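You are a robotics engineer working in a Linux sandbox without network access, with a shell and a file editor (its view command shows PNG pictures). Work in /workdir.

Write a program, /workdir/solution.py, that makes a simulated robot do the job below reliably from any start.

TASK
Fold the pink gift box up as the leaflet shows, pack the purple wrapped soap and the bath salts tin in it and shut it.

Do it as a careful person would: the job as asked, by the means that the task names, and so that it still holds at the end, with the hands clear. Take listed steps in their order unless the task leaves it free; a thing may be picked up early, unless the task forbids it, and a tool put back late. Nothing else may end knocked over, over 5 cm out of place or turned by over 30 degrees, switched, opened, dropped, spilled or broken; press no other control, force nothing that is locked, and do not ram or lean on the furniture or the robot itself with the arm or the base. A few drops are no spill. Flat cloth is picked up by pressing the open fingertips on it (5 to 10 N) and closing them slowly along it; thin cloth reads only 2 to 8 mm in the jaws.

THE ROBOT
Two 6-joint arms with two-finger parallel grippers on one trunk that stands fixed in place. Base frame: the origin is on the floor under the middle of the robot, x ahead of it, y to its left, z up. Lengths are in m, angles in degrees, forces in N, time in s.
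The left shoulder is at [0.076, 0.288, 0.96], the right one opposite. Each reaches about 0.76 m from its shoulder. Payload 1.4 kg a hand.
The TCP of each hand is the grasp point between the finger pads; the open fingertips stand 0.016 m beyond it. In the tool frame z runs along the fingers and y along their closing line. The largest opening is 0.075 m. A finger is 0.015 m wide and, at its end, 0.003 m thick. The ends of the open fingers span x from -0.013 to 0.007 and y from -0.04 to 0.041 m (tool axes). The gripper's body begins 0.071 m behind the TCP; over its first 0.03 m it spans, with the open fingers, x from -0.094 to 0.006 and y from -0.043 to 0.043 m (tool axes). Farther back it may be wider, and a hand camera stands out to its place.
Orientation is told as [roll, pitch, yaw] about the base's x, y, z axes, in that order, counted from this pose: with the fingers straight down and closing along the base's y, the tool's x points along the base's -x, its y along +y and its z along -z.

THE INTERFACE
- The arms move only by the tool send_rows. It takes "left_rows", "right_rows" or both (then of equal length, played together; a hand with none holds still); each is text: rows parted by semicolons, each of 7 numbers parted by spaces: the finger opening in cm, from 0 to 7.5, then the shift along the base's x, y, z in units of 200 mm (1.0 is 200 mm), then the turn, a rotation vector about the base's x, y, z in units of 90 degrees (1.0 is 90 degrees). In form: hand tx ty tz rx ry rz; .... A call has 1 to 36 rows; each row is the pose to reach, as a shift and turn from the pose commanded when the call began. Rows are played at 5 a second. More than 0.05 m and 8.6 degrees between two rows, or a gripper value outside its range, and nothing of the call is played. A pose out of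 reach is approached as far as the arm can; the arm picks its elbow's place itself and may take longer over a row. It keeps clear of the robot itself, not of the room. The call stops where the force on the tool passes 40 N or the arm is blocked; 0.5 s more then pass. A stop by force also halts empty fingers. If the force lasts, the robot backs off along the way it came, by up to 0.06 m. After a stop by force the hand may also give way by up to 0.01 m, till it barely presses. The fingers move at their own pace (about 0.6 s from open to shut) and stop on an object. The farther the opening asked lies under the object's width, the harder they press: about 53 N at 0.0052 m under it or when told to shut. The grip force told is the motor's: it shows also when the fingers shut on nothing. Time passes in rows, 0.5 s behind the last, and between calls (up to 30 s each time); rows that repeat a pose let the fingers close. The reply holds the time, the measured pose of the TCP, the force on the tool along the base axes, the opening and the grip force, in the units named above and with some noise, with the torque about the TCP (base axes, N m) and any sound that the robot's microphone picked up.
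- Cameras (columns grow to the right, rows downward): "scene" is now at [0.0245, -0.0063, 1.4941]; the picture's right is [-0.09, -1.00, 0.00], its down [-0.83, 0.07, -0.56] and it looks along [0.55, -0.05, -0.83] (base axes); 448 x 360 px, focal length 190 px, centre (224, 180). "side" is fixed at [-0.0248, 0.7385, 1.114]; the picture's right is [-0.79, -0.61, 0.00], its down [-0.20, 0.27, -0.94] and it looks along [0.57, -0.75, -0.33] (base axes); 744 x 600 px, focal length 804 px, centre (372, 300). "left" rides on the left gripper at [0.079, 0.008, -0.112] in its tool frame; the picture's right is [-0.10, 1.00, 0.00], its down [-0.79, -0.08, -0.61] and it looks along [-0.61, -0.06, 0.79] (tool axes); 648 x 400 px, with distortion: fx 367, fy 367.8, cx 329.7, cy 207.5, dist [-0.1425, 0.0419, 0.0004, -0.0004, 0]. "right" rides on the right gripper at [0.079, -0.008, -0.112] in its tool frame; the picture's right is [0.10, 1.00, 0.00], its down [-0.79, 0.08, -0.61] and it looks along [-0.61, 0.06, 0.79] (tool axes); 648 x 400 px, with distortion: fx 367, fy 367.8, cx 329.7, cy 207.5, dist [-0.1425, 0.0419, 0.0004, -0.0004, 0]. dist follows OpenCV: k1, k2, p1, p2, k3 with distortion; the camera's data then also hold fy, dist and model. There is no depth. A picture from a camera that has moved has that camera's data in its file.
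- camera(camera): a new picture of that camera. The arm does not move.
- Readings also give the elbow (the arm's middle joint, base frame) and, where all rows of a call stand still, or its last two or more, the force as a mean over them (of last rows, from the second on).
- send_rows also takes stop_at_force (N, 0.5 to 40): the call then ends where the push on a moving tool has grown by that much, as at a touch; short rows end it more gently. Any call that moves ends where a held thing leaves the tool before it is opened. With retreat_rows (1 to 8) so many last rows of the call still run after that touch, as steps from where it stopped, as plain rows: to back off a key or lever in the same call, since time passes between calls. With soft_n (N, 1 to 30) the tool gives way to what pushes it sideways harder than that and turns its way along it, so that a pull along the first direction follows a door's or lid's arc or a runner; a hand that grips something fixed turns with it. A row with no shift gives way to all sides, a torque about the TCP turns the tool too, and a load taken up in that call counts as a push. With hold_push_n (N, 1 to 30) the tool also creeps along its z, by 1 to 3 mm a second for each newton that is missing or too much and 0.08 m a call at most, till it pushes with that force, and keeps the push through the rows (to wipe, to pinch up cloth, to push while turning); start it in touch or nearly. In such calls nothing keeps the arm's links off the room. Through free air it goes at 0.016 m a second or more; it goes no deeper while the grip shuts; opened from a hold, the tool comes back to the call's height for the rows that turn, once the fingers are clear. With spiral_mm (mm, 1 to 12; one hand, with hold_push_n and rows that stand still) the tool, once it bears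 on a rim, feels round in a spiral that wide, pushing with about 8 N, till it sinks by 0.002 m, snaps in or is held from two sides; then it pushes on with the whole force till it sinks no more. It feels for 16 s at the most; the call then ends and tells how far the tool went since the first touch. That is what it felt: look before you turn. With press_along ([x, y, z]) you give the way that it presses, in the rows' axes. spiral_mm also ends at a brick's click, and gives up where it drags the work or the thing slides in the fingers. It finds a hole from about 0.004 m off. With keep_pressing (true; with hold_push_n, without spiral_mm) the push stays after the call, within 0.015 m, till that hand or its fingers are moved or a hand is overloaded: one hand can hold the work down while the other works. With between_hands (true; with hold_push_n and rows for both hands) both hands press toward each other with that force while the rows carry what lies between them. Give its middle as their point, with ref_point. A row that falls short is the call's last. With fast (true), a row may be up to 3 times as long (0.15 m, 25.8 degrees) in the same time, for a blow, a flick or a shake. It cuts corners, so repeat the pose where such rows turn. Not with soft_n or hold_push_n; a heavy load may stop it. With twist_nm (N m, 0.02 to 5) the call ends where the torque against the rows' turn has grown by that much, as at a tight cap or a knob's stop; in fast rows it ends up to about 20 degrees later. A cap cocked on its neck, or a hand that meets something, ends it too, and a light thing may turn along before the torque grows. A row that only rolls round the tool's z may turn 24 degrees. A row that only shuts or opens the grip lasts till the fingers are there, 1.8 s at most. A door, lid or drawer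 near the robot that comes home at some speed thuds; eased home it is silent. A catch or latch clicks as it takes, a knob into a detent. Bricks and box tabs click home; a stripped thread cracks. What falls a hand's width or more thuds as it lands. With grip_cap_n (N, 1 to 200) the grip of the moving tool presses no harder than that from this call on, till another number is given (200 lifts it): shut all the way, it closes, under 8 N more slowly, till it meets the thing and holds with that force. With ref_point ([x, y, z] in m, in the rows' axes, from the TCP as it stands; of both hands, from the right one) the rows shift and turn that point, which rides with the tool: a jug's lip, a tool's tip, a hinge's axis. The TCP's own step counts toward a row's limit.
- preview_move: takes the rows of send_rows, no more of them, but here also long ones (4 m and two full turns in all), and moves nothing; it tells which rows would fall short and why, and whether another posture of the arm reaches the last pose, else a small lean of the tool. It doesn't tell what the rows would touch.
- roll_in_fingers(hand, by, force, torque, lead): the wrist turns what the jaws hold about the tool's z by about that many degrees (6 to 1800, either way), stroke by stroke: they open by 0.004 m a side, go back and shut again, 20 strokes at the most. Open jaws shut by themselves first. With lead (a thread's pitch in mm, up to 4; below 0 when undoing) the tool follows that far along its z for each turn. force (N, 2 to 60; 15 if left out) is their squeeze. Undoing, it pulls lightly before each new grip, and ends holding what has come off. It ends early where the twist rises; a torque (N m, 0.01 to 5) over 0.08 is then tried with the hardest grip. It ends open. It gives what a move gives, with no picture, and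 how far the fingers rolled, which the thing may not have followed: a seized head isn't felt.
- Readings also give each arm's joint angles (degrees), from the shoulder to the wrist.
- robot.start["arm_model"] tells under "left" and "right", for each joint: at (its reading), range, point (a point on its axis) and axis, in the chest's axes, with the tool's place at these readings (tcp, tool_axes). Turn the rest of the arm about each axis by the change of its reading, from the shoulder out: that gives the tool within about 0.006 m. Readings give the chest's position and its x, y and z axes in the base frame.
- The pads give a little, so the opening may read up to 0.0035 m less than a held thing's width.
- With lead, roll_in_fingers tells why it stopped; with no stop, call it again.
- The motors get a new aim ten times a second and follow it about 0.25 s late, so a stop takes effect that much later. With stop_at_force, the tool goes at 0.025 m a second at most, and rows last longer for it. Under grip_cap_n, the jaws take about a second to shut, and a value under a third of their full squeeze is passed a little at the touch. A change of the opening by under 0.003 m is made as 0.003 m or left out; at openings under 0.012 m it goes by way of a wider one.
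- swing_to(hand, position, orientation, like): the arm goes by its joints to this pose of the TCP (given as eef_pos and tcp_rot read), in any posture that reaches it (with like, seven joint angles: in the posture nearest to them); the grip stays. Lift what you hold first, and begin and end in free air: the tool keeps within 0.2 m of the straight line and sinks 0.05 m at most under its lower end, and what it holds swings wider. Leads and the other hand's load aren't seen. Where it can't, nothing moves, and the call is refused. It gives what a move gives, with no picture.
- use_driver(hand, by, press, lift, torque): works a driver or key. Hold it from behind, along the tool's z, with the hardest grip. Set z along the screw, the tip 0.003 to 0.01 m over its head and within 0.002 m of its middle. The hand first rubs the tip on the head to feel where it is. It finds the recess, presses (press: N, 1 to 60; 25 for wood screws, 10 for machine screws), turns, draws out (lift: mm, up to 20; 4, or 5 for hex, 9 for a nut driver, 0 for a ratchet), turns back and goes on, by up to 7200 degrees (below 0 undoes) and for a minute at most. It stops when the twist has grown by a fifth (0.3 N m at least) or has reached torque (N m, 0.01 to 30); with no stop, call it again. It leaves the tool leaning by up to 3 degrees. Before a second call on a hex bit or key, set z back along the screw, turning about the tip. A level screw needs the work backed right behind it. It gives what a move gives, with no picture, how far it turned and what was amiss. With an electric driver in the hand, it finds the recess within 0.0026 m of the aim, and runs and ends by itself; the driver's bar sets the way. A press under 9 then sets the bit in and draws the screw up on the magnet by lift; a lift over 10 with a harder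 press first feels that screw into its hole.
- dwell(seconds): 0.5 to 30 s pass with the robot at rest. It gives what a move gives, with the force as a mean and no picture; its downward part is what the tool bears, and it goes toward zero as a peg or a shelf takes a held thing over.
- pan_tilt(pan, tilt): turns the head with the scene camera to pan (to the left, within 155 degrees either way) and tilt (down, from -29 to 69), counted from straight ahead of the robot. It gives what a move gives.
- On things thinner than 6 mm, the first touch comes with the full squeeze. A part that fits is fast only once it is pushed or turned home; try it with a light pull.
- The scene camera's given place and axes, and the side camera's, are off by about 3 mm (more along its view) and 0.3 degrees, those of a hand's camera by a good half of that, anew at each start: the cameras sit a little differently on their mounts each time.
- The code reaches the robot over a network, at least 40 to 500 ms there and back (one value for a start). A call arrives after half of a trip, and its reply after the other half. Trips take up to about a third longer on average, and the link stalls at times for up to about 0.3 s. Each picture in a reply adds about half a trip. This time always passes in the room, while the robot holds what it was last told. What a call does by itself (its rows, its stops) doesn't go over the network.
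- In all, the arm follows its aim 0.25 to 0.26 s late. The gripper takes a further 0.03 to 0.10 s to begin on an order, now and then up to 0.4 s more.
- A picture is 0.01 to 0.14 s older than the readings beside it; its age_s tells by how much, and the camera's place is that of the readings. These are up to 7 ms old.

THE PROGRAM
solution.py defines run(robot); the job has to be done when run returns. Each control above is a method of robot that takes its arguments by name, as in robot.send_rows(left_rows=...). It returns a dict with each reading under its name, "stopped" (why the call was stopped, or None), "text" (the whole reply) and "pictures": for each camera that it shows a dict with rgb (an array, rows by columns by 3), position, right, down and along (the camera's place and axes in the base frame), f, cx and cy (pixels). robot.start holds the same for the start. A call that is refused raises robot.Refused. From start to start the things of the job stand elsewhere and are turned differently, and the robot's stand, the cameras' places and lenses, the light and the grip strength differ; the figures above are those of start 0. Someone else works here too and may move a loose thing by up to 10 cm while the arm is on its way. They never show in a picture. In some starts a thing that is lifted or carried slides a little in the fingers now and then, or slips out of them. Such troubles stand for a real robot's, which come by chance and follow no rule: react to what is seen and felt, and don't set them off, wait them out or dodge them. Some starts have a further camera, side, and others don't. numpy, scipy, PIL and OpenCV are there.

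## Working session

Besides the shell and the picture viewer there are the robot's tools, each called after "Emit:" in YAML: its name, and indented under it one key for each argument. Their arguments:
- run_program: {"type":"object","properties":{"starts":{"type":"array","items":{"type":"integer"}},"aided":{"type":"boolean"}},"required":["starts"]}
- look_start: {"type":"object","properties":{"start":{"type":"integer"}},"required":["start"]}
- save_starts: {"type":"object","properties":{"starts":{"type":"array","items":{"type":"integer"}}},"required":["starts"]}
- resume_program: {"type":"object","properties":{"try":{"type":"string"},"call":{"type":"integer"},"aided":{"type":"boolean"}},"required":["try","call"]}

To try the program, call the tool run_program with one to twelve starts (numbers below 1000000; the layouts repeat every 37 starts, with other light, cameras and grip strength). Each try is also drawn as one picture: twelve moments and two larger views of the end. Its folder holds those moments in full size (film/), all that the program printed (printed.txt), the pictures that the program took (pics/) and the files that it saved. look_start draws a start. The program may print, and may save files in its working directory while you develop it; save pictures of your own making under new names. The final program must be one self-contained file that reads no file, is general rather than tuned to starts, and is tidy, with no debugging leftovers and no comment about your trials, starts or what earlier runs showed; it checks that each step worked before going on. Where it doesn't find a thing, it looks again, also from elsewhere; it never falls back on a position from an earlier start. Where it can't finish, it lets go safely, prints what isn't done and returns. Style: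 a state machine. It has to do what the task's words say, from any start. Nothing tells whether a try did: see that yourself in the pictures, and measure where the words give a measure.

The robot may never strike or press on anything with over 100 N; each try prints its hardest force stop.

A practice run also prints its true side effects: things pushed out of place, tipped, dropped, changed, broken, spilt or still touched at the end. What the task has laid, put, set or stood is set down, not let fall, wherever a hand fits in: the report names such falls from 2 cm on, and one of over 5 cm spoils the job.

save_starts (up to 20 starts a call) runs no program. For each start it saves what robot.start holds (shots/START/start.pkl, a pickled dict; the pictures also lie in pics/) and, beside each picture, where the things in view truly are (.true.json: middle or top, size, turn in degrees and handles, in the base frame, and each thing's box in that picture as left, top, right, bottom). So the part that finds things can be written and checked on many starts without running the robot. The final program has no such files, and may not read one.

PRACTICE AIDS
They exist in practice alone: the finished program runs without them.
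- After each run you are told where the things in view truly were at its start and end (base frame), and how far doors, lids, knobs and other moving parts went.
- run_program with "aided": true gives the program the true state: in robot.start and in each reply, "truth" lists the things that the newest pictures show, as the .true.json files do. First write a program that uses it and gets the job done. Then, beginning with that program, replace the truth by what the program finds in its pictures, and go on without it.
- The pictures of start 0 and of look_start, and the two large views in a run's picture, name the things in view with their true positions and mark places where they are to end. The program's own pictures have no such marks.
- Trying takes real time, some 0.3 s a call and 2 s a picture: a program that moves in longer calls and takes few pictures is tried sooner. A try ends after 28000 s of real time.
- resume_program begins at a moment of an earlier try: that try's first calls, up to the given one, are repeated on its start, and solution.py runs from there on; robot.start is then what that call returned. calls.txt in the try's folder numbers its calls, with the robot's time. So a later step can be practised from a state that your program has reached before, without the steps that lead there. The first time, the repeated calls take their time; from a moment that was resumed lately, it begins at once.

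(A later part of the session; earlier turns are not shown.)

Emit:
run_program:
  starts: [18,40,45,48,57,61,1,9,13,21,26,28]
  aided: true

```text
start 18: the program ran to its end; ended at 1942 s after 563 calls; force stops 0; side effects: none; picture: runs/108_start18/film.png
truly, at the start (base frame, m): pink gift box middle [0.357, 0.158, 0.721], turned -160.0 degrees; purple wrapped soap middle [0.452, -0.259, 0.734], turned -82.0 degrees; pink gift box inside top [0.358, 0.156, 0.723], turned -160.0 degrees; bath salts tin middle [0.367, -0.265, 0.734], turned -86.0 degrees; black soap tray middle [0.409, -0.262, 0.724], turned -86.0 degrees; pink gift box right lid wing middle [0.334, -0.056, 0.721], turned to 0.0 degrees (shut 90.0, open 0.0); pink gift box lid flap middle [0.453, -0.102, 0.721], turned to 0.0 degrees (shut 90.0, open 0.0); pink gift box right side middle [0.257, 0.121, 0.721], turned to 0.0 degrees (shut 90.0, open 0.0); pink gift box right front ear middle [0.223, 0.212, 0.721], turned to -0.0 degrees (shut 90.0, open 0.0); pink gift box front wall middle [0.324, 0.249, 0.721], turned to -0.0 degrees (shut 90.0, open 0.0); pink gift box lid middle [0.423, -0.02, 0.721], turned to 0.0 degrees (shut 90.0, open 0.0); pink gift box right back ear middle [0.291, 0.03, 0.721], turned to 0.0 degrees (shut 90.0, open 0.0); pink gift box back wall middle [0.391, 0.067, 0.721], turned to -0.0 degrees (shut 90.0, open 0.0); pink gift box wall top middle [0.314, 0.276, 0.721], turned to -0.0 degrees (shut 90.0, open 0.0); pink gift box inner wall middle [0.304, 0.303, 0.721], turned to -0.0 degrees (shut 90.0, open 0.0); pink gift box left side middle [0.458, 0.195, 0.721], turned to -0.0 degrees (shut 90.0, open 0.0)
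truly, at the end (base frame, m): pink gift box middle [0.389, 0.029, 0.721], turned 20.0 degrees; purple wrapped soap middle [0.416, 0.045, 0.733], turned 110.0 degrees; pink gift box inside top [0.388, 0.031, 0.723], turned 20.0 degrees; bath salts tin middle [0.354, 0.022, 0.733], turned -65.0 degrees; black soap tray middle [0.41, -0.262, 0.724], turned -86.0 degrees; pink gift box back wall middle [0.364, 0.098, 0.747], turned to 87.7 degrees (shut 90.0, open 0.0); pink gift box right back ear middle [0.416, 0.111, 0.747], turned to 90.5 degrees (shut 90.0, open 0.0); pink gift box left back ear middle [0.316, 0.076, 0.747], turned to 89.4 degrees (shut 90.0, open 0.0); pink gift box left front ear middle [0.363, -0.053, 0.747], turned to 89.6 degrees (shut 90.0, open 0.0); pink gift box lid middle [0.387, 0.036, 0.772], turned to 92.7 degrees (shut 90.0, open 0.0); pink gift box right lid wing middle [0.458, 0.058, 0.753], turned to 97.6 degrees (shut 90.0, open 0.0); pink gift box wall top middle [0.412, -0.035, 0.773], turned to 79.8 degrees (shut 90.0, open 0.0); pink gift box right side middle [0.466, 0.057, 0.747], turned to 89.6 degrees (shut 90.0, open 0.0)
truly, parts that move: pink gift box right lid wing turns from 90 (shut) to 0 (open) degrees: 0 at the start, 0 to 163.3 on the way, 97.6 at the end; pink gift box lid flap turns from 90 (shut) to 0 (open) degrees: 0 at the start, 0 to 121.9 on the way, 87.1 at the end; pink gift box right side turns from 90 (shut) to 0 (open) degrees: 0 at the start, 0 to 129.7 on the way, 89.6 at the end; pink gift box right front ear turns from 90 (shut) to 0 (open) degrees: -0 at the start, -0 to 113 on the way, 89.6 at the end; pink gift box front wall turns from 90 (shut) to 0 (open) degrees: -0 at the start, -0 to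 90.5 on the way, 89.5 at the end; pink gift box lid turns from 90 (shut) to 0 (open) degrees: 0 at the start, -0.1 to 92.7 on the way, 92.7 at the end; pink gift box right back ear turns from 90 (shut) to 0 (open) degrees: 0 at the start, 0 to 155.9 on the way, 90.5 at the end; pink gift box back wall turns from 90 (shut) to 0 (open) degrees: -0 at the start, -2.9 to 90.5 on the way, 87.7 at the end
The box is folded, packed and shut.

start 40: the program ran to its end; ended at 1903 s after 601 calls; force stops 0; side effects: none; picture: runs/108_start40/film.png
truly, at the start (base frame, m): pink gift box middle [0.397, 0.243, 0.721], turned -148.0 degrees; purple wrapped soap middle [0.502, -0.154, 0.734], turned -99.0 degrees; pink gift box inside top [0.397, 0.241, 0.723], turned -148.0 degrees; bath salts tin middle [0.418, -0.134, 0.734], turned -103.0 degrees; pink gift box front wall middle [0.345, 0.325, 0.721], turned to -0.0 degrees (shut 90.0, open 0.0); pink gift box wall top middle [0.33, 0.35, 0.721], turned to -0.0 degrees (shut 90.0, open 0.0); pink gift box left side middle [0.487, 0.299, 0.721], turned to -0.0 degrees (shut 90.0, open 0.0); pink gift box left front ear middle [0.436, 0.382, 0.721], turned to -0.0 degrees (shut 90.0, open 0.0); pink gift box inner wall middle [0.315, 0.374, 0.721], turned to 0.0 degrees (shut 90.0, open 0.0); pink gift box right side middle [0.306, 0.186, 0.721], turned to -0.0 degrees (shut 90.0, open 0.0); pink gift box right front ear middle [0.254, 0.268, 0.721], turned to -0.0 degrees (shut 90.0, open 0.0); pink gift box back wall middle [0.448, 0.16, 0.721], turned to -0.0 degrees (shut 90.0, open 0.0); pink gift box left back ear middle [0.539, 0.217, 0.721], turned to 0.0 degrees (shut 90.0, open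 0.0); pink gift box right back ear middle [0.357, 0.104, 0.721], turned to 0.0 degrees (shut 90.0, open 0.0); pink gift box lid middle [0.497, 0.082, 0.721], turned to 0.0 degrees (shut 90.0, open 0.0); pink gift box left lid wing middle [0.58, 0.131, 0.721], turned to 0.0 degrees (shut 90.0, open 0.0)
truly, at the end (base frame, m): pink gift box middle [0.378, 0.169, 0.721], turned 175.0 degrees; purple wrapped soap middle [0.35, 0.165, 0.733], turned -95.0 degrees; pink gift box inside top [0.378, 0.168, 0.723], turned 175.0 degrees; bath salts tin middle [0.412, 0.163, 0.733], turned -107.0 degrees; pink gift box wall top middle [0.385, 0.237, 0.773], turned to 80.4 degrees (shut 90.0, open 0.0); pink gift box right front ear middle [0.333, 0.242, 0.747], turned to 89.6 degrees (shut 90.0, open 0.0); pink gift box front wall middle [0.385, 0.241, 0.747], turned to 89.5 degrees (shut 90.0, open 0.0); pink gift box lid flap middle [0.384, 0.229, 0.753], turned to 87.9 degrees (shut 90.0, open 0.0); pink gift box inner wall middle [0.384, 0.234, 0.748], turned to 98.7 degrees (shut 90.0, open 0.0); pink gift box left front ear middle [0.437, 0.232, 0.747], turned to 89.6 degrees (shut 90.0, open 0.0); pink gift box right lid wing middle [0.304, 0.172, 0.754], turned to 98.2 degrees (shut 90.0, open 0.0); pink gift box right side middle [0.297, 0.177, 0.747], turned to 89.7 degrees (shut 90.0, open 0.0); pink gift box lid middle [0.378, 0.162, 0.773], turned to 91.8 degrees (shut 90.0, open 0.0); pink gift box left lid wing middle [0.453, 0.158, 0.754], turned to 93.5 degrees (shut 90.0, open 0.0); pink gift box left side middle [0.46, 0.162, 0.747], turned to 89.7 degrees (shut 90.0, open 0.0); pink gift box right back ear middle [0.319, 0.106, 0.747], turned to 89.7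 degrees (shut 90.0, open 0.0)
truly, parts that move: pink gift box front wall turns from 90 (shut) to 0 (open) degrees: -0 at the start, -0.1 to 90.5 on the way, 89.5 at the end; pink gift box wall top turns from 90 (shut) to 0 (open) degrees: -0 at the start, -0 to 93 on the way, 80.4 at the end; pink gift box left side turns from 90 (shut) to 0 (open) degrees: -0 at the start, -0 to 135.7 on the way, 89.7 at the end; pink gift box left front ear turns from 90 (shut) to 0 (open) degrees: -0 at the start, -2.5 to 111.7 on the way, 89.6 at the end; pink gift box inner wall turns from 90 (shut) to 0 (open) degrees: 0 at the start, 0 to 110.1 on the way, 98.7 at the end; pink gift box right side turns from 90 (shut) to 0 (open) degrees: -0 at the start, -0 to 135.7 on the way, 89.7 at the end; pink gift box right front ear turns from 90 (shut) to 0 (open) degrees: -0 at the start, -2.6 to 111 on the way, 89.6 at the end; pink gift box back wall turns from 90 (shut) to 0 (open) degrees: -0 at the start, -0.4 to 90.5 on the way, 87.5 at the end
The box is folded, packed and shut.

start 45: the program ran to its end; ended at 2194 s after 675 calls; force stops 0; side effects: none; picture: runs/108_start45/film.png
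truly, at the start (base frame, m): pink gift box middle [0.332, 0.26, 0.721], turned 175.0 degrees; purple wrapped soap middle [0.441, -0.163, 0.734], turned -92.0 degrees; pink gift box inside top [0.331, 0.258, 0.723], turned 175.0 degrees; bath salts tin middle [0.356, -0.154, 0.734], turned -96.0 degrees; pink gift box front wall middle [0.341, 0.357, 0.721], turned to -0.0 degrees (shut 90.0, open 0.0); pink gift box right side middle [0.225, 0.27, 0.721], turned to -0.0 degrees (shut 90.0, open 0.0); pink gift box wall top middle [0.343, 0.385, 0.721], turned to -0.0 degrees (shut 90.0, open 0.0); pink gift box back wall middle [0.323, 0.163, 0.721], turned to -0.0 degrees (shut 90.0, open 0.0); pink gift box left side middle [0.438, 0.25, 0.721], turned to -0.0 degrees (shut 90.0, open 0.0); pink gift box right front ear middle [0.234, 0.367, 0.721], turned to -0.0 degrees (shut 90.0, open 0.0); pink gift box inner wall middle [0.346, 0.414, 0.721], turned to -0.0 degrees (shut 90.0, open 0.0); pink gift box left front ear middle [0.447, 0.347, 0.721], turned to -0.0 degrees (shut 90.0, open 0.0); pink gift box right back ear middle [0.216, 0.173, 0.721], turned to 0.0 degrees (shut 90.0, open 0.0); pink gift box left back ear middle [0.429, 0.153, 0.721], turned to 0.0 degrees (shut 90.0, open 0.0); pink gift box lid middle [0.314, 0.071, 0.721], turned to 0.0 degrees (shut 90.0, open 0.0); pink gift box right lid wing middle [0.218, 0.077, 0.721], turned to 0.0 degrees (shut 90.0, open 0.0)
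truly, at the end (base frame, m): pink gift box middle [0.353, 0.088, 0.721], turned 3.0 degrees; purple wrapped soap middle [0.323, 0.09, 0.733], turned -87.0 degrees; pink gift box inside top [0.353, 0.09, 0.723], turned 3.0 degrees; bath salts tin middle [0.389, 0.091, 0.733], turned -95.0 degrees; pink gift box back wall middle [0.349, 0.161, 0.747], turned to 87.6 degrees (shut 90.0, open 0.0); pink gift box left back ear middle [0.296, 0.153, 0.747], turned to 91.2 degrees (shut 90.0, open 0.0); pink gift box right back ear middle [0.403, 0.158, 0.747], turned to 91.3 degrees (shut 90.0, open 0.0); black soap tray middle [0.398, -0.158, 0.724], turned -96.0 degrees; pink gift box lid middle [0.352, 0.095, 0.775], turned to 90.5 degrees (shut 90.0, open 0.0); pink gift box left lid wing middle [0.278, 0.088, 0.756], turned to 98.2 degrees (shut 90.0, open 0.0); pink gift box left side middle [0.271, 0.084, 0.747], turned to 89.2 degrees (shut 90.0, open 0.0); pink gift box right lid wing middle [0.427, 0.095, 0.756], turned to 96.9 degrees (shut 90.0, open 0.0); pink gift box right side middle [0.435, 0.092, 0.747], turned to 89.2 degrees (shut 90.0, open 0.0); pink gift box wall top middle [0.356, 0.02, 0.773], turned to 81.4 degrees (shut 90.0, open 0.0); pink gift box lid flap middle [0.356, 0.028, 0.756], turned to 88.9 degrees (shut 90.0, open 0.0); pink gift box inner wall middle [0.356, 0.023, 0.748], turned to 97.7 degrees (shut 90.0, open 0.0)
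truly, parts that move: pink gift box front wall turns from 90 (shut) to 0 (open) degrees: -0 at the start, -1.8 to 90.5 on the way, 89.5 at the end; pink gift box right side turns from 90 (shut) to 0 (open) degrees: -0 at the start, -0 to 137.6 on the way, 89.2 at the end; pink gift box wall top turns from 90 (shut) to 0 (open) degrees: -0 at the start, -0.5 to 96.5 on the way, 81.4 at the end; pink gift box back wall turns from 90 (shut) to 0 (open) degrees: -0 at the start, -0.7 to 90.6 on the way, 87.6 at the end; pink gift box left side turns from 90 (shut) to 0 (open) degrees: -0 at the start, -0 to 129.5 on the way, 89.2 at the end; pink gift box right front ear turns from 90 (shut) to 0 (open) degrees: -0 at the start, -6.2 to 110.6 on the way, 89.6 at the end; pink gift box inner wall turns from 90 (shut) to 0 (open) degrees: -0 at the start, -0.3 to 108.6 on the way, 97.7 at the end; pink gift box left front ear turns from 90 (shut) to 0 (open) degrees: -0 at the start, -0 to 112 on the way, 89.6 at the end
Setback: stopped in row 3 (right hand): the arm was blocked
The box is folded, packed and shut.

start 48: the program ran to its end; ended at 2133 s after 616 calls; force stops 0; side effects: none; picture: runs/108_start48/film.png
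truly, at the start (base frame, m): pink gift box middle [0.421, 0.273, 0.721], turned -4.0 degrees; purple wrapped soap middle [0.547, -0.165, 0.734], turned -109.0 degrees; pink gift box inside top [0.421, 0.275, 0.723], turned -4.0 degrees; bath salts tin middle [0.467, -0.132, 0.734], turned -113.0 degrees; pink gift box left front ear middle [0.308, 0.183, 0.721], turned to -0.0 degrees (shut 90.0, open 0.0); pink gift box front wall middle [0.415, 0.176, 0.721], turned to -0.0 degrees (shut 90.0, open 0.0); pink gift box wall top middle [0.413, 0.147, 0.721], turned to -0.0 degrees (shut 90.0, open 0.0); pink gift box inner wall middle [0.412, 0.119, 0.721], turned to -0.0 degrees (shut 90.0, open 0.0); pink gift box left side middle [0.314, 0.28, 0.721], turned to -0.0 degrees (shut 90.0, open 0.0); pink gift box right front ear middle [0.522, 0.169, 0.721], turned to -0.0 degrees (shut 90.0, open 0.0); pink gift box right side middle [0.528, 0.267, 0.721], turned to -0.0 degrees (shut 90.0, open 0.0); pink gift box left back ear middle [0.32, 0.377, 0.721], turned to 0.0 degrees (shut 90.0, open 0.0); pink gift box back wall middle [0.427, 0.37, 0.721], turned to -0.0 degrees (shut 90.0, open 0.0); pink gift box right back ear middle [0.534, 0.363, 0.721], turned to 0.0 degrees (shut 90.0, open 0.0); pink gift box left lid wing middle [0.337, 0.471, 0.721], turned to 0.0 degrees (shut 90.0, open 0.0); pink gift box lid middle [0.433, 0.462, 0.721], turned to 0.0 degrees (shut 90.0, open 0.0)
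truly, at the end (base frame, m): pink gift box middle [0.371, 0.074, 0.721], turned 177.0 degrees; purple wrapped soap middle [0.397, 0.069, 0.733], turned -91.0 degrees; pink gift box inside top [0.371, 0.072, 0.723], turned 177.0 degrees; bath salts tin middle [0.334, 0.07, 0.733], turned 46.0 degrees; pink gift box wall top middle [0.375, 0.142, 0.773], turned to 81.9 degrees (shut 90.0, open 0.0); pink gift box right front ear middle [0.322, 0.145, 0.747], turned to 89.6 degrees (shut 90.0, open 0.0); pink gift box front wall middle [0.375, 0.145, 0.747], turned to 89.5 degrees (shut 90.0, open 0.0); pink gift box inner wall middle [0.374, 0.138, 0.748], turned to 97.2 degrees (shut 90.0, open 0.0); pink gift box lid flap middle [0.374, 0.134, 0.753], turned to 88.0 degrees (shut 90.0, open 0.0); pink gift box left front ear middle [0.427, 0.139, 0.747], turned to 89.6 degrees (shut 90.0, open 0.0); pink gift box right lid wing middle [0.296, 0.074, 0.754], turned to 98.0 degrees (shut 90.0, open 0.0); pink gift box right side middle [0.289, 0.078, 0.747], turned to 89.2 degrees (shut 90.0, open 0.0); pink gift box lid middle [0.37, 0.067, 0.773], turned to 91.7 degrees (shut 90.0, open 0.0); black soap tray middle [0.507, -0.148, 0.724], turned -113.0 degrees; pink gift box left lid wing middle [0.446, 0.066, 0.754], turned to 95.3 degrees (shut 90.0, open 0.0); pink gift box left side middle [0.452, 0.069, 0.747], turned to 89.2 degrees (shut 90.0, open 0.0)
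truly, parts that move: pink gift box left front ear turns from 90 (shut) to 0 (open) degrees: -0 at the start, -5.9 to 111.5 on the way, 89.6 at the end; pink gift box front wall turns from 90 (shut) to 0 (open) degrees: -0 at the start, -1.1 to 90.5 on the way, 89.5 at the end; pink gift box wall top turns from 90 (shut) to 0 (open) degrees: -0 at the start, -0 to 96 on the way, 81.9 at the end; pink gift box inner wall turns from 90 (shut) to 0 (open) degrees: -0 at the start, -0 to 107.7 on the way, 97.2 at the end; pink gift box left side turns from 90 (shut) to 0 (open) degrees: -0 at the start, -0 to 137.4 on the way, 89.2 at the end; pink gift box right front ear turns from 90 (shut) to 0 (open) degrees: -0 at the start, -5.2 to 110.7 on the way, 89.6 at the end; pink gift box right side turns from 90 (shut) to 0 (open) degrees: -0 at the start, -0 to 137.1 on the way, 89.2 at the end; pink gift box left back ear turns from 90 (shut) to 0 (open) degrees: 0 at the start, -5.9 to 155.6 on the way, 89.7 at the end
The box is folded, packed and shut.

start 57: the program ran to its end; ended at 2176 s after 667 calls; force stops 0; side effects: none; picture: runs/108_start57/film.png
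truly, at the start (base frame, m): pink gift box middle [0.552, 0.21, 0.721], turned 143.0 degrees; purple wrapped soap middle [0.643, -0.156, 0.734], turned -78.0 degrees; pink gift box inside top [0.551, 0.208, 0.723], turned 143.0 degrees; bath salts tin middle [0.558, -0.168, 0.734], turned -82.0 degrees; pink gift box right side middle [0.466, 0.274, 0.721], turned to -0.0 degrees (shut 90.0, open 0.0); pink gift box right front ear middle [0.525, 0.352, 0.721], turned to -0.0 degrees (shut 90.0, open 0.0); pink gift box right back ear middle [0.408, 0.197, 0.721], turned to 0.0 degrees (shut 90.0, open 0.0)
truly, at the end (base frame, m): pink gift box middle [0.526, 0.078, 0.721], turned 144.0 degrees; purple wrapped soap middle [0.547, 0.059, 0.733], turned -126.0 degrees; pink gift box inside top [0.525, 0.077, 0.723], turned 144.0 degrees; bath salts tin middle [0.494, 0.093, 0.733], turned -138.0 degrees; pink gift box right side middle [0.46, 0.126, 0.747], turned to 89.7 degrees (shut 90.0, open 0.0); pink gift box right lid wing middle [0.463, 0.119, 0.753], turned to 94.3 degrees (shut 90.0, open 0.0); pink gift box right front ear middle [0.524, 0.164, 0.747], turned to 89.6 degrees (shut 90.0, open 0.0); pink gift box wall top middle [0.567, 0.133, 0.773], turned to 85.5 degrees (shut 90.0, open 0.0); pink gift box front wall middle [0.569, 0.136, 0.747], turned to 89.5 degrees (shut 90.0, open 0.0); pink gift box lid flap middle [0.562, 0.127, 0.75], turned to 86.9 degrees (shut 90.0, open 0.0); pink gift box inner wall middle [0.564, 0.13, 0.748], turned to 93.7 degrees (shut 90.0, open 0.0); pink gift box right back ear middle [0.444, 0.055, 0.747], turned to 91.4 degrees (shut 90.0, open 0.0); pink gift box lid middle [0.522, 0.072, 0.772], turned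 to 92.9 degrees (shut 90.0, open 0.0)
truly, parts that move: pink gift box right side turns from 90 (shut) to 0 (open) degrees: -0 at the start, -0 to 135.9 on the way, 89.7 at the end; pink gift box right front ear turns from 90 (shut) to 0 (open) degrees: -0 at the start, -2.8 to 111.5 on the way, 89.6 at the end; pink gift box right back ear turns from 90 (shut) to 0 (open) degrees: 0 at the start, -2.8 to 155.5 on the way, 91.4 at the end; pink gift box right lid wing turns from 90 (shut) to 0 (open) degrees: 0 at the start, 0 to 157.6 on the way, 94.3 at the end; pink gift box front wall turns from 90 (shut) to 0 (open) degrees: -0 at the start, -2.2 to 90.5 on the way, 89.5 at the end; pink gift box back wall turns from 90 (shut) to 0 (open) degrees: -0 at the start, -0.7 to 90.6 on the way, 87.7 at the end; pink gift box wall top turns from 90 (shut) to 0 (open) degrees: -0 at the start, -0.6 to 96 on the way, 85.5 at the end; pink gift box inner wall turns from 90 (shut) to 0 (open) degrees: 0 at the start, -0.4 to 111.1 on the way, 93.7 at the end
The box is folded, packed and shut.

start 61: the program ran to its end; ended at 2314 s after 658 calls; force stops 1, the hardest at 40 N; side effects: none; picture: runs/108_start61/film.png
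truly, at the start (base frame, m): pink gift box middle [0.419, 0.22, 0.721], turned 165.0 degrees; purple wrapped soap middle [0.459, -0.16, 0.734], turned -92.0 degrees; pink gift box inside top [0.419, 0.219, 0.723], turned 165.0 degrees; bath salts tin middle [0.374, -0.151, 0.734], turned -96.0 degrees; pink gift box right side middle [0.316, 0.247, 0.721], turned to -0.0 degrees (shut 90.0, open 0.0); pink gift box right back ear middle [0.291, 0.154, 0.721], turned to 0.0 degrees (shut 90.0, open 0.0); pink gift box right front ear middle [0.34, 0.342, 0.721], turned to -0.0 degrees (shut 90.0, open 0.0); pink gift box back wall middle [0.395, 0.126, 0.721], turned to -0.0 degrees (shut 90.0, open 0.0); pink gift box front wall middle [0.444, 0.315, 0.721], turned to -0.0 degrees (shut 90.0, open 0.0); pink gift box wall top middle [0.451, 0.343, 0.721], turned to -0.0 degrees (shut 90.0, open 0.0); pink gift box right lid wing middle [0.278, 0.059, 0.721], turned to 0.0 degrees (shut 90.0, open 0.0); pink gift box lid middle [0.372, 0.037, 0.721], turned to 0.0 degrees (shut 90.0, open 0.0); pink gift box inner wall middle [0.458, 0.37, 0.721], turned to 0.0 degrees (shut 90.0, open 0.0); pink gift box left side middle [0.523, 0.193, 0.721], turned to -0.0 degrees (shut 90.0, open 0.0); pink gift box left back ear middle [0.499, 0.1, 0.721], turned to 0.0 degrees (shut 90.0, open 0.0); pink gift box left front ear middle [0.547, 0.288, 0.721], turned to -0.0 degrees (shut 90.0, open 0.0)
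truly, at the end (base frame, m): pink gift box middle [0.401, 0.096, 0.721], turned 26.0 degrees; purple wrapped soap middle [0.37, 0.091, 0.733], turned -63.0 degrees; pink gift box inside top [0.4, 0.098, 0.723], turned 26.0 degrees; bath salts tin middle [0.426, 0.113, 0.733], turned -72.0 degrees; pink gift box back wall middle [0.368, 0.161, 0.747], turned to 87.6 degrees (shut 90.0, open 0.0); pink gift box right back ear middle [0.418, 0.181, 0.747], turned to 90.5 degrees (shut 90.0, open 0.0); pink gift box left back ear middle [0.323, 0.133, 0.747], turned to 90.8 degrees (shut 90.0, open 0.0); black soap tray middle [0.417, -0.157, 0.724], turned -96.0 degrees; pink gift box lid middle [0.398, 0.103, 0.773], turned to 92.2 degrees (shut 90.0, open 0.0); pink gift box right lid wing middle [0.466, 0.133, 0.754], turned to 97.5 degrees (shut 90.0, open 0.0); pink gift box right side middle [0.474, 0.133, 0.747], turned to 89.4 degrees (shut 90.0, open 0.0); pink gift box left lid wing middle [0.331, 0.066, 0.754], turned to 94.2 degrees (shut 90.0, open 0.0); pink gift box left side middle [0.328, 0.06, 0.747], turned to 89.4 degrees (shut 90.0, open 0.0); pink gift box wall top middle [0.431, 0.035, 0.773], turned to 83.4 degrees (shut 90.0, open 0.0); pink gift box lid flap middle [0.428, 0.042, 0.752], turned to 87.5 degrees (shut 90.0, open 0.0)
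truly, parts that move: pink gift box right side turns from 90 (shut) to 0 (open) degrees: -0 at the start, -0 to 137.7 on the way, 89.4 at the end; pink gift box right back ear turns from 90 (shut) to 0 (open) degrees: 0 at the start, -6.4 to 155.1 on the way, 90.5 at the end; pink gift box right front ear turns from 90 (shut) to 0 (open) degrees: -0 at the start, -6.4 to 111.8 on the way, 89.6 at the end; pink gift box back wall turns from 90 (shut) to 0 (open) degrees: -0 at the start, -0.5 to 90.8 on the way, 87.6 at the end; pink gift box front wall turns from 90 (shut) to 0 (open) degrees: -0 at the start, -1.1 to 90.5 on the way, 89.5 at the end; pink gift box wall top turns from 90 (shut) to 0 (open) degrees: -0 at the start, -0 to 96.5 on the way, 83.4 at the end; pink gift box right lid wing turns from 90 (shut) to 0 (open) degrees: 0 at the start, 0 to 163.6 on the way, 97.5 at the end; pink gift box lid turns from 90 (shut) to 0 (open) degrees: 0 at the start, -0.2 to 92.2 on the way, 92.2 at the end
Setback: stopped in row 2 (left hand): the force on the tool passed its limit at 40 N (the readings are from after the stop)
The box is folded, packed and shut.

start 1: the program ran to its end; ended at 2557 s after 746 calls; force stops 1, the hardest at 40 N; side effects: none; picture: runs/108_start1/film.png
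truly, at the start (base frame, m): pink gift box middle [0.469, 0.245, 0.721], turned 168.0 degrees; purple wrapped soap middle [0.505, -0.186, 0.734], turned -75.0 degrees; pink gift box inside top [0.469, 0.244, 0.723], turned 168.0 degrees; bath salts tin middle [0.421, -0.202, 0.734], turned -79.0 degrees; pink gift box right side middle [0.364, 0.267, 0.721], turned to -0.0 degrees (shut 90.0, open 0.0); pink gift box right back ear middle [0.345, 0.172, 0.721], turned to 0.0 degrees (shut 90.0, open 0.0); pink gift box back wall middle [0.45, 0.15, 0.721], turned to -0.0 degrees (shut 90.0, open 0.0); pink gift box right front ear middle [0.384, 0.362, 0.721], turned to -0.0 degrees (shut 90.0, open 0.0); pink gift box right lid wing middle [0.336, 0.076, 0.721], turned to 0.0 degrees (shut 90.0, open 0.0); pink gift box front wall middle [0.489, 0.341, 0.721], turned to -0.0 degrees (shut 90.0, open 0.0); pink gift box lid middle [0.431, 0.06, 0.721], turned to 0.0 degrees (shut 90.0, open 0.0); pink gift box wall top middle [0.494, 0.369, 0.721], turned to -0.0 degrees (shut 90.0, open 0.0); pink gift box left side middle [0.574, 0.224, 0.721], turned to -0.0 degrees (shut 90.0, open 0.0); pink gift box left back ear middle [0.555, 0.129, 0.721], turned to 0.0 degrees (shut 90.0, open 0.0); pink gift box inner wall middle [0.5, 0.397, 0.721], turned to -0.0 degrees (shut 90.0, open 0.0); pink gift box left front ear middle [0.594, 0.319, 0.721], turned to -0.0 degrees (shut 90.0, open 0.0)
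truly, at the end (base frame, m): pink gift box middle [0.35, 0.117, 0.721], turned 171.0 degrees; purple wrapped soap middle [0.32, 0.115, 0.733], turned -99.0 degrees; pink gift box inside top [0.349, 0.116, 0.723], turned 171.0 degrees; bath salts tin middle [0.39, 0.099, 0.733], turned -107.0 degrees; pink gift box wall top middle [0.36, 0.185, 0.773], turned to 85.0 degrees (shut 90.0, open 0.0); pink gift box right front ear middle [0.308, 0.193, 0.747], turned to 89.6 degrees (shut 90.0, open 0.0); pink gift box lid flap middle [0.359, 0.177, 0.763], turned to 90.6 degrees (shut 90.0, open 0.0); pink gift box front wall middle [0.36, 0.188, 0.747], turned to 89.5 degrees (shut 90.0, open 0.0); pink gift box inner wall middle [0.359, 0.181, 0.748], turned to 94.1 degrees (shut 90.0, open 0.0); pink gift box left front ear middle [0.412, 0.177, 0.747], turned to 89.6 degrees (shut 90.0, open 0.0); pink gift box right lid wing middle [0.274, 0.126, 0.759], turned to 92.2 degrees (shut 90.0, open 0.0); pink gift box right side middle [0.269, 0.129, 0.747], turned to 90.3 degrees (shut 90.0, open 0.0); pink gift box lid middle [0.349, 0.11, 0.778], turned to 88.0 degrees (shut 90.0, open 0.0); black soap tray middle [0.463, -0.194, 0.724], turned -79.0 degrees; pink gift box left lid wing middle [0.423, 0.103, 0.759], turned to 96.3 degrees (shut 90.0, open 0.0); pink gift box left side middle [0.43, 0.105, 0.747], turned to 89.8 degrees (shut 90.0, open 0.0)
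truly, parts that move: pink gift box right side turns from 90 (shut) to 0 (open) degrees: -0 at the start, -0 to 138.7 on the way, 90.3 at the end; pink gift box right back ear turns from 90 (shut) to 0 (open) degrees: 0 at the start, -8.6 to 155.2 on the way, 89.8 at the end; pink gift box back wall turns from 90 (shut) to 0 (open) degrees: -0 at the start, -0.5 to 91.2 on the way, 87.2 at the end; pink gift box right front ear turns from 90 (shut) to 0 (open) degrees: -0 at the start, -8.6 to 111.2 on the way, 89.6 at the end; pink gift box right lid wing turns from 90 (shut) to 0 (open) degrees: 0 at the start, 0 to 155.2 on the way, 92.2 at the end; pink gift box front wall turns from 90 (shut) to 0 (open) degrees: -0 at the start, -0 to 90.5 on the way, 89.5 at the end; pink gift box lid turns from 90 (shut) to 0 (open) degrees: 0 at the start, -1.1 to 94.2 on the way, 88 at the end; pink gift box wall top turns from 90 (shut) to 0 (open) degrees: -0 at the start, -0 to 97.4 on the way, 85 at the end
Setback: stopped in row 7 (left hand): the force on the tool passed its limit at 40 N (the readings are from after the stop)
Setback: the flap does not go in
Setback: the box is not as it was
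Setback: the flap does not go in
The box is folded, packed and shut.

start 9: the program ran to its end; ended at 2106 s after 660 calls; force stops 0; side effects: none; picture: runs/108_start9/film.png
truly, at the start (base frame, m): pink gift box middle [0.447, 0.222, 0.721], turned 172.0 degrees; purple wrapped soap middle [0.489, -0.214, 0.734], turned -83.0 degrees; pink gift box inside top [0.447, 0.221, 0.723], turned 172.0 degrees; bath salts tin middle [0.403, -0.218, 0.734], turned -87.0 degrees; pink gift box right back ear middle [0.328, 0.141, 0.721], turned to 0.0 degrees (shut 90.0, open 0.0); pink gift box right side middle [0.341, 0.237, 0.721], turned to -0.0 degrees (shut 90.0, open 0.0); pink gift box right lid wing middle [0.326, 0.045, 0.721], turned to 0.0 degrees (shut 90.0, open 0.0); pink gift box back wall middle [0.434, 0.126, 0.721], turned to -0.0 degrees (shut 90.0, open 0.0); pink gift box lid middle [0.422, 0.035, 0.721], turned to 0.0 degrees (shut 90.0, open 0.0); pink gift box right front ear middle [0.354, 0.334, 0.721], turned to -0.0 degrees (shut 90.0, open 0.0); pink gift box front wall middle [0.46, 0.319, 0.721], turned to -0.0 degrees (shut 90.0, open 0.0); pink gift box lid flap middle [0.41, -0.052, 0.721], turned to 0.0 degrees (shut 90.0, open 0.0); pink gift box left back ear middle [0.54, 0.112, 0.721], turned to 0.0 degrees (shut 90.0, open 0.0); pink gift box wall top middle [0.464, 0.347, 0.721], turned to -0.0 degrees (shut 90.0, open 0.0); pink gift box left lid wing middle [0.516, 0.019, 0.721], turned to 0.0 degrees (shut 90.0, open 0.0); pink gift box left side middle [0.553, 0.208, 0.721], turned to -0.0 degrees (shut 90.0, open 0.0)
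truly, at the end (base frame, m): pink gift box middle [0.41, 0.095, 0.721], turned 160.0 degrees; purple wrapped soap middle [0.436, 0.082, 0.733], turned 69.0 degrees; pink gift box inside top [0.409, 0.093, 0.723], turned 160.0 degrees; bath salts tin middle [0.373, 0.101, 0.733], turned -108.0 degrees; black soap tray middle [0.446, -0.216, 0.724], turned -87.0 degrees; pink gift box right front ear middle [0.384, 0.177, 0.747], turned to 89.6 degrees (shut 90.0, open 0.0); pink gift box wall top middle [0.434, 0.159, 0.773], turned to 84.6 degrees (shut 90.0, open 0.0); pink gift box front wall middle [0.435, 0.162, 0.747], turned to 89.5 degrees (shut 90.0, open 0.0); pink gift box lid flap middle [0.431, 0.151, 0.753], turned to 87.7 degrees (shut 90.0, open 0.0); pink gift box inner wall middle [0.432, 0.155, 0.748], turned to 94.5 degrees (shut 90.0, open 0.0); pink gift box right side middle [0.333, 0.123, 0.747], turned to 89.3 degrees (shut 90.0, open 0.0); pink gift box right lid wing middle [0.338, 0.117, 0.754], turned to 94.4 degrees (shut 90.0, open 0.0); pink gift box left front ear middle [0.483, 0.141, 0.747], turned to 89.6 degrees (shut 90.0, open 0.0); pink gift box lid middle [0.407, 0.088, 0.773], turned to 91.9 degrees (shut 90.0, open 0.0); pink gift box right back ear middle [0.336, 0.049, 0.747], turned to 90.1 degrees (shut 90.0, open 0.0); pink gift box left lid wing middle [0.478, 0.065, 0.754], turned to 98.2 degrees (shut 90.0, open 0.0)
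truly, parts that move: pink gift box right back ear turns from 90 (shut) to 0 (open) degrees: 0 at the start, 0 to 155.3 on the way, 90.1 at the end; pink gift box right side turns from 90 (shut) to 0 (open) degrees: -0 at the start, -0 to 126.7 on the way, 89.3 at the end; pink gift box right lid wing turns from 90 (shut) to 0 (open) degrees: 0 at the start, 0 to 158 on the way, 94.4 at the end; pink gift box back wall turns from 90 (shut) to 0 (open) degrees: -0 at the start, -0.8 to 90.6 on the way, 87.6 at the end; pink gift box lid turns from 90 (shut) to 0 (open) degrees: 0 at the start, -0.4 to 91.9 on the way, 91.9 at the end; pink gift box right front ear turns from 90 (shut) to 0 (open) degrees: -0 at the start, -0 to 116.4 on the way, 89.6 at the end; pink gift box front wall turns from 90 (shut) to 0 (open) degrees: -0 at the start, -1.6 to 90.6 on the way, 89.5 at the end; pink gift box lid flap turns from 90 (shut) to 0 (open) degrees: 0 at the start, 0 to 120.2 on the way, 87.7 at the end
The box is folded, packed and shut.

start 13: the program ran to its end; ended at 1979 s after 616 calls; force stops 0; side effects: none; picture: runs/108_start13/film.png
truly, at the start (base frame, m): pink gift box middle [0.429, 0.266, 0.721], turned -167.0 degrees; purple wrapped soap middle [0.51, -0.119, 0.734], turned -94.0 degrees; pink gift box inside top [0.429, 0.265, 0.723], turned -167.0 degrees; bath salts tin middle [0.424, -0.107, 0.734], turned -98.0 degrees; pink gift box right side middle [0.325, 0.242, 0.721], turned to -0.0 degrees (shut 90.0, open 0.0); pink gift box right back ear middle [0.346, 0.148, 0.721], turned to 0.0 degrees (shut 90.0, open 0.0); pink gift box back wall middle [0.451, 0.172, 0.721], turned to -0.0 degrees (shut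 90.0, open 0.0); pink gift box right front ear middle [0.303, 0.338, 0.721], turned to -0.0 degrees (shut 90.0, open 0.0); pink gift box right lid wing middle [0.378, 0.057, 0.721], turned to 0.0 degrees (shut 90.0, open 0.0); pink gift box front wall middle [0.407, 0.361, 0.721], turned to -0.0 degrees (shut 90.0, open 0.0); pink gift box lid middle [0.471, 0.082, 0.721], turned to 0.0 degrees (shut 90.0, open 0.0); pink gift box wall top middle [0.401, 0.389, 0.721], turned to -0.0 degrees (shut 90.0, open 0.0); pink gift box left side middle [0.533, 0.29, 0.721], turned to -0.0 degrees (shut 90.0, open 0.0); pink gift box inner wall middle [0.395, 0.417, 0.721], turned to -0.0 degrees (shut 90.0, open 0.0); pink gift box left back ear middle [0.555, 0.196, 0.721], turned to 0.0 degrees (shut 90.0, open 0.0); pink gift box left front ear middle [0.512, 0.385, 0.721], turned to -0.0 degrees (shut 90.0, open 0.0)
truly, at the end (base frame, m): pink gift box middle [0.353, 0.178, 0.721], turned 178.0 degrees; purple wrapped soap middle [0.321, 0.172, 0.733], turned -92.0 degrees; pink gift box inside top [0.353, 0.176, 0.723], turned 178.0 degrees; bath salts tin middle [0.381, 0.175, 0.733], turned -104.0 degrees; pink gift box wall top middle [0.355, 0.246, 0.773], turned to 80.9 degrees (shut 90.0, open 0.0); pink gift box right front ear middle [0.303, 0.248, 0.747], turned to 89.6 degrees (shut 90.0, open 0.0); pink gift box front wall middle [0.355, 0.25, 0.747], turned to 89.5 degrees (shut 90.0, open 0.0); pink gift box lid flap middle [0.355, 0.238, 0.755], turned to 88.7 degrees (shut 90.0, open 0.0); pink gift box inner wall middle [0.355, 0.242, 0.748], turned to 98.2 degrees (shut 90.0, open 0.0); pink gift box left front ear middle [0.408, 0.244, 0.747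], turned to 89.6 degrees (shut 90.0, open 0.0); pink gift box lid middle [0.353, 0.171, 0.774], turned to 90.8 degrees (shut 90.0, open 0.0); pink gift box right lid wing middle [0.277, 0.177, 0.755], turned to 92.5 degrees (shut 90.0, open 0.0); pink gift box right side middle [0.271, 0.18, 0.747], turned to 89.2 degrees (shut 90.0, open 0.0); pink gift box left lid wing middle [0.427, 0.172, 0.755], turned to 98.6 degrees (shut 90.0, open 0.0); pink gift box left side middle [0.435, 0.175, 0.747], turned to 89.3 degrees (shut 90.0, open 0.0); pink gift box right back ear middle [0.298, 0.111, 0.747], turned to 90.5 degrees (shut 90.0, open 0.0)
truly, parts that move: pink gift box right side turns from 90 (shut) to 0 (open) degrees: -0 at the start, -0 to 136.7 on the way, 89.2 at the end; pink gift box right back ear turns from 90 (shut) to 0 (open) degrees: 0 at the start, -4.4 to 155 on the way, 90.5 at the end; pink gift box back wall turns from 90 (shut) to 0 (open) degrees: -0 at the start, -0.9 to 90.5 on the way, 87.5 at the end; pink gift box right front ear turns from 90 (shut) to 0 (open) degrees: -0 at the start, -4.4 to 111.2 on the way, 89.6 at the end; pink gift box right lid wing turns from 90 (shut) to 0 (open) degrees: 0 at the start, 0 to 154.9 on the way, 92.5 at the end; pink gift box front wall turns from 90 (shut) to 0 (open) degrees: -0 at the start, -1.4 to 90.5 on the way, 89.5 at the end; pink gift box lid turns from 90 (shut) to 0 (open) degrees: 0 at the start, -0.2 to 90.8 on the way, 90.8 at the end; pink gift box wall top turns from 90 (shut) to 0 (open) degrees: -0 at the start, -0.1 to 93.1 on the way, 80.9 at the end
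Setback: stopped in row 4 (left hand): the held thing left the tool
The box is folded, packed and shut.

start 21: the program ran to its end; ended at 1853 s after 554 calls; force stops 0; side effects: none; picture: runs/108_start21/film.png
truly, at the start (base frame, m): pink gift box middle [0.448, 0.183, 0.721], turned 160.0 degrees; purple wrapped soap middle [0.436, -0.25, 0.734], turned -92.0 degrees; pink gift box inside top [0.448, 0.182, 0.723], turned 160.0 degrees; bath salts tin middle [0.351, -0.241, 0.734], turned -96.0 degrees; pink gift box right front ear middle [0.38, 0.311, 0.721], turned to -0.0 degrees (shut 90.0, open 0.0); pink gift box lid flap middle [0.355, -0.077, 0.721], turned to 0.0 degrees (shut 90.0, open 0.0); black soap tray middle [0.393, -0.245, 0.724], turned -96.0 degrees; pink gift box inner wall middle [0.5, 0.329, 0.721], turned to -0.0 degrees (shut 90.0, open 0.0); pink gift box wall top middle [0.491, 0.302, 0.721], turned to -0.0 degrees (shut 90.0, open 0.0); pink gift box lid middle [0.385, 0.005, 0.721], turned to 0.0 degrees (shut 90.0, open 0.0); pink gift box right lid wing middle [0.293, 0.035, 0.721], turned to 0.0 degrees (shut 90.0, open 0.0); pink gift box front wall middle [0.481, 0.275, 0.721], turned to -0.0 degrees (shut 90.0, open 0.0); pink gift box right side middle [0.347, 0.219, 0.721], turned to -0.0 degrees (shut 90.0, open 0.0); pink gift box left lid wing middle [0.474, -0.03, 0.721], turned to 0.0 degrees (shut 90.0, open 0.0); pink gift box back wall middle [0.416, 0.092, 0.721], turned to -0.0 degrees (shut 90.0, open 0.0); pink gift box right back ear middle [0.315, 0.128, 0.721], turned to 0.0 degrees (shut 90.0, open 0.0)
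truly, at the end (base frame, m): pink gift box middle [0.45, 0.003, 0.721], turned 27.0 degrees; purple wrapped soap middle [0.42, -0.005, 0.733], turned -63.0 degrees; pink gift box inside top [0.449, 0.005, 0.723], turned 27.0 degrees; bath salts tin middle [0.479, 0.02, 0.733], turned -130.0 degrees; black soap tray middle [0.393, -0.246, 0.724], turned -96.0 degrees; pink gift box left front ear middle [0.433, -0.081, 0.747], turned to 89.6 degrees (shut 90.0, open 0.0); pink gift box back wall middle [0.417, 0.068, 0.747], turned to 87.6 degrees (shut 90.0, open 0.0); pink gift box right back ear middle [0.467, 0.088, 0.747], turned to 89.8 degrees (shut 90.0, open 0.0); pink gift box left back ear middle [0.371, 0.041, 0.747], turned to 89.5 degrees (shut 90.0, open 0.0); pink gift box wall top middle [0.48, -0.058, 0.773], turned to 81.1 degrees (shut 90.0, open 0.0); pink gift box left side middle [0.376, -0.033, 0.747], turned to 89.4 degrees (shut 90.0, open 0.0)
truly, parts that move: pink gift box right front ear turns from 90 (shut) to 0 (open) degrees: -0 at the start, -2.9 to 111 on the way, 89.6 at the end; pink gift box lid flap turns from 90 (shut) to 0 (open) degrees: 0 at the start, 0 to 119 on the way, 86.7 at the end; pink gift box inner wall turns from 90 (shut) to 0 (open) degrees: -0 at the start, -0 to 107.4 on the way, 98 at the end; pink gift box wall top turns from 90 (shut) to 0 (open) degrees: -0 at the start, -0 to 96.8 on the way, 81.1 at the end; pink gift box lid turns from 90 (shut) to 0 (open) degrees: 0 at the start, -0.4 to 93.1 on the way, 93.1 at the end; pink gift box right lid wing turns from 90 (shut) to 0 (open) degrees: 0 at the start, 0 to 157.4 on the way, 93.7 at the end; pink gift box front wall turns from 90 (shut) to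 0 (open) degrees: -0 at the start, -1.2 to 90.5 on the way, 89.5 at the end; pink gift box right side turns from 90 (shut) to 0 (open) degrees: -0 at the start, -0 to 135.9 on the way, 89.4 at the end
The box is folded, packed and shut.

start 26: the program ran to its end; ended at 2186 s after 655 calls; force stops 0; side effects: none; picture: runs/108_start26/film.png
truly, at the start (base frame, m): pink gift box middle [0.467, 0.191, 0.721], turned 148.0 degrees; purple wrapped soap middle [0.555, -0.274, 0.734], turned -106.0 degrees; pink gift box inside top [0.466, 0.19, 0.723], turned 148.0 degrees; bath salts tin middle [0.474, -0.245, 0.734], turned -110.0 degrees; pink gift box lid flap middle [0.32, -0.043, 0.721], turned to 0.0 degrees (shut 90.0, open 0.0); pink gift box lid middle [0.367, 0.031, 0.721], turned to -0.0 degrees (shut 90.0, open 0.0); pink gift box left lid wing middle [0.447, -0.023, 0.721], turned to 0.0 degrees (shut 90.0, open 0.0); pink gift box right lid wing middle [0.284, 0.079, 0.721], turned to 0.0 degrees (shut 90.0, open 0.0); pink gift box right back ear middle [0.325, 0.166, 0.721], turned to 0.0 degrees (shut 90.0, open 0.0); pink gift box back wall middle [0.416, 0.109, 0.721], turned to -0.0 degrees (shut 90.0, open 0.0); pink gift box right side middle [0.376, 0.248, 0.721], turned to -0.0 degrees (shut 90.0, open 0.0); pink gift box left back ear middle [0.507, 0.052, 0.721], turned to 0.0 degrees (shut 90.0, open 0.0); black soap tray middle [0.514, -0.26, 0.724], turned -110.0 degrees; pink gift box right front ear middle [0.428, 0.33, 0.721], turned to -0.0 degrees (shut 90.0, open 0.0); pink gift box front wall middle [0.519, 0.274, 0.721], turned to -0.0 degrees (shut 90.0, open 0.0); pink gift box left side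 middle [0.558, 0.134, 0.721], turned to -0.0 degrees (shut 90.0, open 0.0)
truly, at the end (base frame, m): pink gift box middle [0.395, 0.045, 0.721], turned -162.0 degrees; purple wrapped soap middle [0.422, 0.049, 0.733], turned 110.0 degrees; pink gift box inside top [0.396, 0.043, 0.723], turned -162.0 degrees; bath salts tin middle [0.364, 0.03, 0.733], turned -112.0 degrees; black soap tray middle [0.514, -0.26, 0.724], turned -110.0 degrees; pink gift box wall top middle [0.374, 0.11, 0.773], turned to 86.0 degrees (shut 90.0, open 0.0); pink gift box front wall middle [0.373, 0.113, 0.747], turned to 89.4 degrees (shut 90.0, open 0.0); pink gift box left front ear middle [0.424, 0.126, 0.747], turned to 89.6 degrees (shut 90.0, open 0.0); pink gift box inner wall middle [0.375, 0.106, 0.748], turned to 93.1 degrees (shut 90.0, open 0.0); pink gift box lid flap middle [0.377, 0.102, 0.75], turned to 87.0 degrees (shut 90.0, open 0.0); pink gift box right front ear middle [0.324, 0.094, 0.747], turned to 89.6 degrees (shut 90.0, open 0.0); pink gift box lid middle [0.397, 0.038, 0.772], turned to 92.8 degrees (shut 90.0, open 0.0); pink gift box left side middle [0.473, 0.07, 0.747], turned to 89.6 degrees (shut 90.0, open 0.0); pink gift box left lid wing middle [0.467, 0.064, 0.753], turned to 98.6 degrees (shut 90.0, open 0.0); pink gift box right back ear middle [0.366, -0.036, 0.747], turned to 91.2 degrees (shut 90.0, open 0.0); pink gift box right lid wing middle [0.324, 0.018, 0.753], turned to 93.1 degrees (shut 90.0, open 0.0)
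truly, parts that move: pink gift box lid flap turns from 90 (shut) to 0 (open) degrees: 0 at the start, 0 to 126.9 on the way, 87 at the end; pink gift box lid turns from 90 (shut) to 0 (open) degrees: -0 at the start, -0.4 to 93 on the way, 92.8 at the end; pink gift box left lid wing turns from 90 (shut) to 0 (open) degrees: 0 at the start, 0 to 165.7 on the way, 98.6 at the end; pink gift box right lid wing turns from 90 (shut) to 0 (open) degrees: 0 at the start, 0 to 156 on the way, 93.1 at the end; pink gift box right back ear turns from 90 (shut) to 0 (open) degrees: 0 at the start, 0 to 156.4 on the way, 91.2 at the end; pink gift box back wall turns from 90 (shut) to 0 (open) degrees: -0 at the start, -0.9 to 90.6 on the way, 87.7 at the end; pink gift box right side turns from 90 (shut) to 0 (open) degrees: -0 at the start, -0 to 132.5 on the way, 89.6 at the end; pink gift box left back ear turns from 90 (shut) to 0 (open) degrees: 0 at the start, -17.3 to 155.9 on the way, 91.2 at the end
Setback: the box is not as it was
The box is folded, packed and shut.

start 28: the program ran to its end; ended at 2863 s after 878 calls; force stops 1, the hardest at 40 N; side effects: none; picture: runs/108_start28/film.png
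truly, at the start (base frame, m): pink gift box middle [0.495, 0.133, 0.721], turned 169.0 degrees; purple wrapped soap middle [0.606, -0.244, 0.734], turned -78.0 degrees; pink gift box inside top [0.495, 0.132, 0.723], turned 169.0 degrees; bath salts tin middle [0.521, -0.256, 0.734], turned -82.0 degrees; pink gift box right front ear middle [0.409, 0.249, 0.721], turned to -0.0 degrees (shut 90.0, open 0.0); pink gift box inner wall middle [0.525, 0.285, 0.721], turned to -0.0 degrees (shut 90.0, open 0.0); pink gift box wall top middle [0.519, 0.257, 0.721], turned to -0.0 degrees (shut 90.0, open 0.0); pink gift box front wall middle [0.514, 0.229, 0.721], turned to -0.0 degrees (shut 90.0, open 0.0); pink gift box right side middle [0.39, 0.154, 0.721], turned to -0.0 degrees (shut 90.0, open 0.0); pink gift box left front ear middle [0.619, 0.209, 0.721], turned to -0.0 degrees (shut 90.0, open 0.0); black soap tray middle [0.564, -0.25, 0.724], turned -82.0 degrees; pink gift box lid flap middle [0.443, -0.138, 0.721], turned to 0.0 degrees (shut 90.0, open 0.0)
truly, at the end (base frame, m): pink gift box middle [0.516, 0.195, 0.721], turned 157.0 degrees; purple wrapped soap middle [0.487, 0.203, 0.733], turned 69.0 degrees; pink gift box inside top [0.515, 0.193, 0.723], turned 157.0 degrees; bath salts tin middle [0.547, 0.167, 0.733], turned 156.0 degrees; pink gift box right side middle [0.441, 0.227, 0.747], turned to 89.7 degrees (shut 90.0, open 0.0); pink gift box right front ear middle [0.494, 0.278, 0.747], turned to 89.6 degrees (shut 90.0, open 0.0); pink gift box right lid wing middle [0.443, 0.221, 0.751], turned to 89.1 degrees (shut 90.0, open 0.0); pink gift box wall top middle [0.543, 0.258, 0.773], turned to 81.8 degrees (shut 90.0,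 open 0.0); pink gift box front wall middle [0.544, 0.261, 0.747], turned to 89.5 degrees (shut 90.0, open 0.0); pink gift box inner wall middle [0.541, 0.254, 0.748], turned to 97.3 degrees (shut 90.0, open 0.0); pink gift box lid flap middle [0.539, 0.25, 0.747], turned to 85.5 degrees (shut 90.0, open 0.0); pink gift box lid middle [0.513, 0.188, 0.77], turned to 94.3 degrees (shut 90.0, open 0.0); pink gift box right back ear middle [0.44, 0.152, 0.747], turned to 89.6 degrees (shut 90.0, open 0.0); black soap tray middle [0.564, -0.25, 0.724], turned -82.0 degrees; pink gift box left front ear middle [0.591, 0.237, 0.747], turned to 89.6 degrees (shut 90.0, open 0.0); pink gift box back wall middle [0.488, 0.128, 0.747], turned to 87.7 degrees (shut 90.0, open 0.0)
truly, parts that move: pink gift box right front ear turns from 90 (shut) to 0 (open) degrees: -0 at the start, -2.1 to 112.3 on the way, 89.6 at the end; pink gift box inner wall turns from 90 (shut) to 0 (open) degrees: -0 at the start, -0 to 107.8 on the way, 97.3 at the end; pink gift box wall top turns from 90 (shut) to 0 (open) degrees: -0 at the start, -0 to 96 on the way, 81.8 at the end; pink gift box front wall turns from 90 (shut) to 0 (open) degrees: -0 at the start, -0.1 to 90.5 on the way, 89.5 at the end; pink gift box right side turns from 90 (shut) to 0 (open) degrees: -0 at the start, -0 to 135.4 on the way, 89.7 at the end; pink gift box left front ear turns from 90 (shut) to 0 (open) degrees: -0 at the start, -0.2 to 111.1 on the way, 89.6 at the end; pink gift box lid flap turns from 90 (shut) to 0 (open) degrees: 0 at the start, 0 to 133.6 on the way, 85.5 at the end; pink gift box right back ear turns from 90 (shut) to 0 (open) degrees: 0 at the start, -2.1 to 155.6 on the way, 89.6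 at the end
Setback: the box is not as it was
Setback: stopped in row 6 (right hand): the force on the tool passed its limit at 40 N (the readings are from after the stop)
Setback: the flap does not go in
Setback: the box is not as it was
Setback: the flap does not go in
Setback: the box is not as it was
Setback: the box is not as it was
Setback: the box is not as it was
Setback: the box is lost
The box is folded, packed and shut.
```

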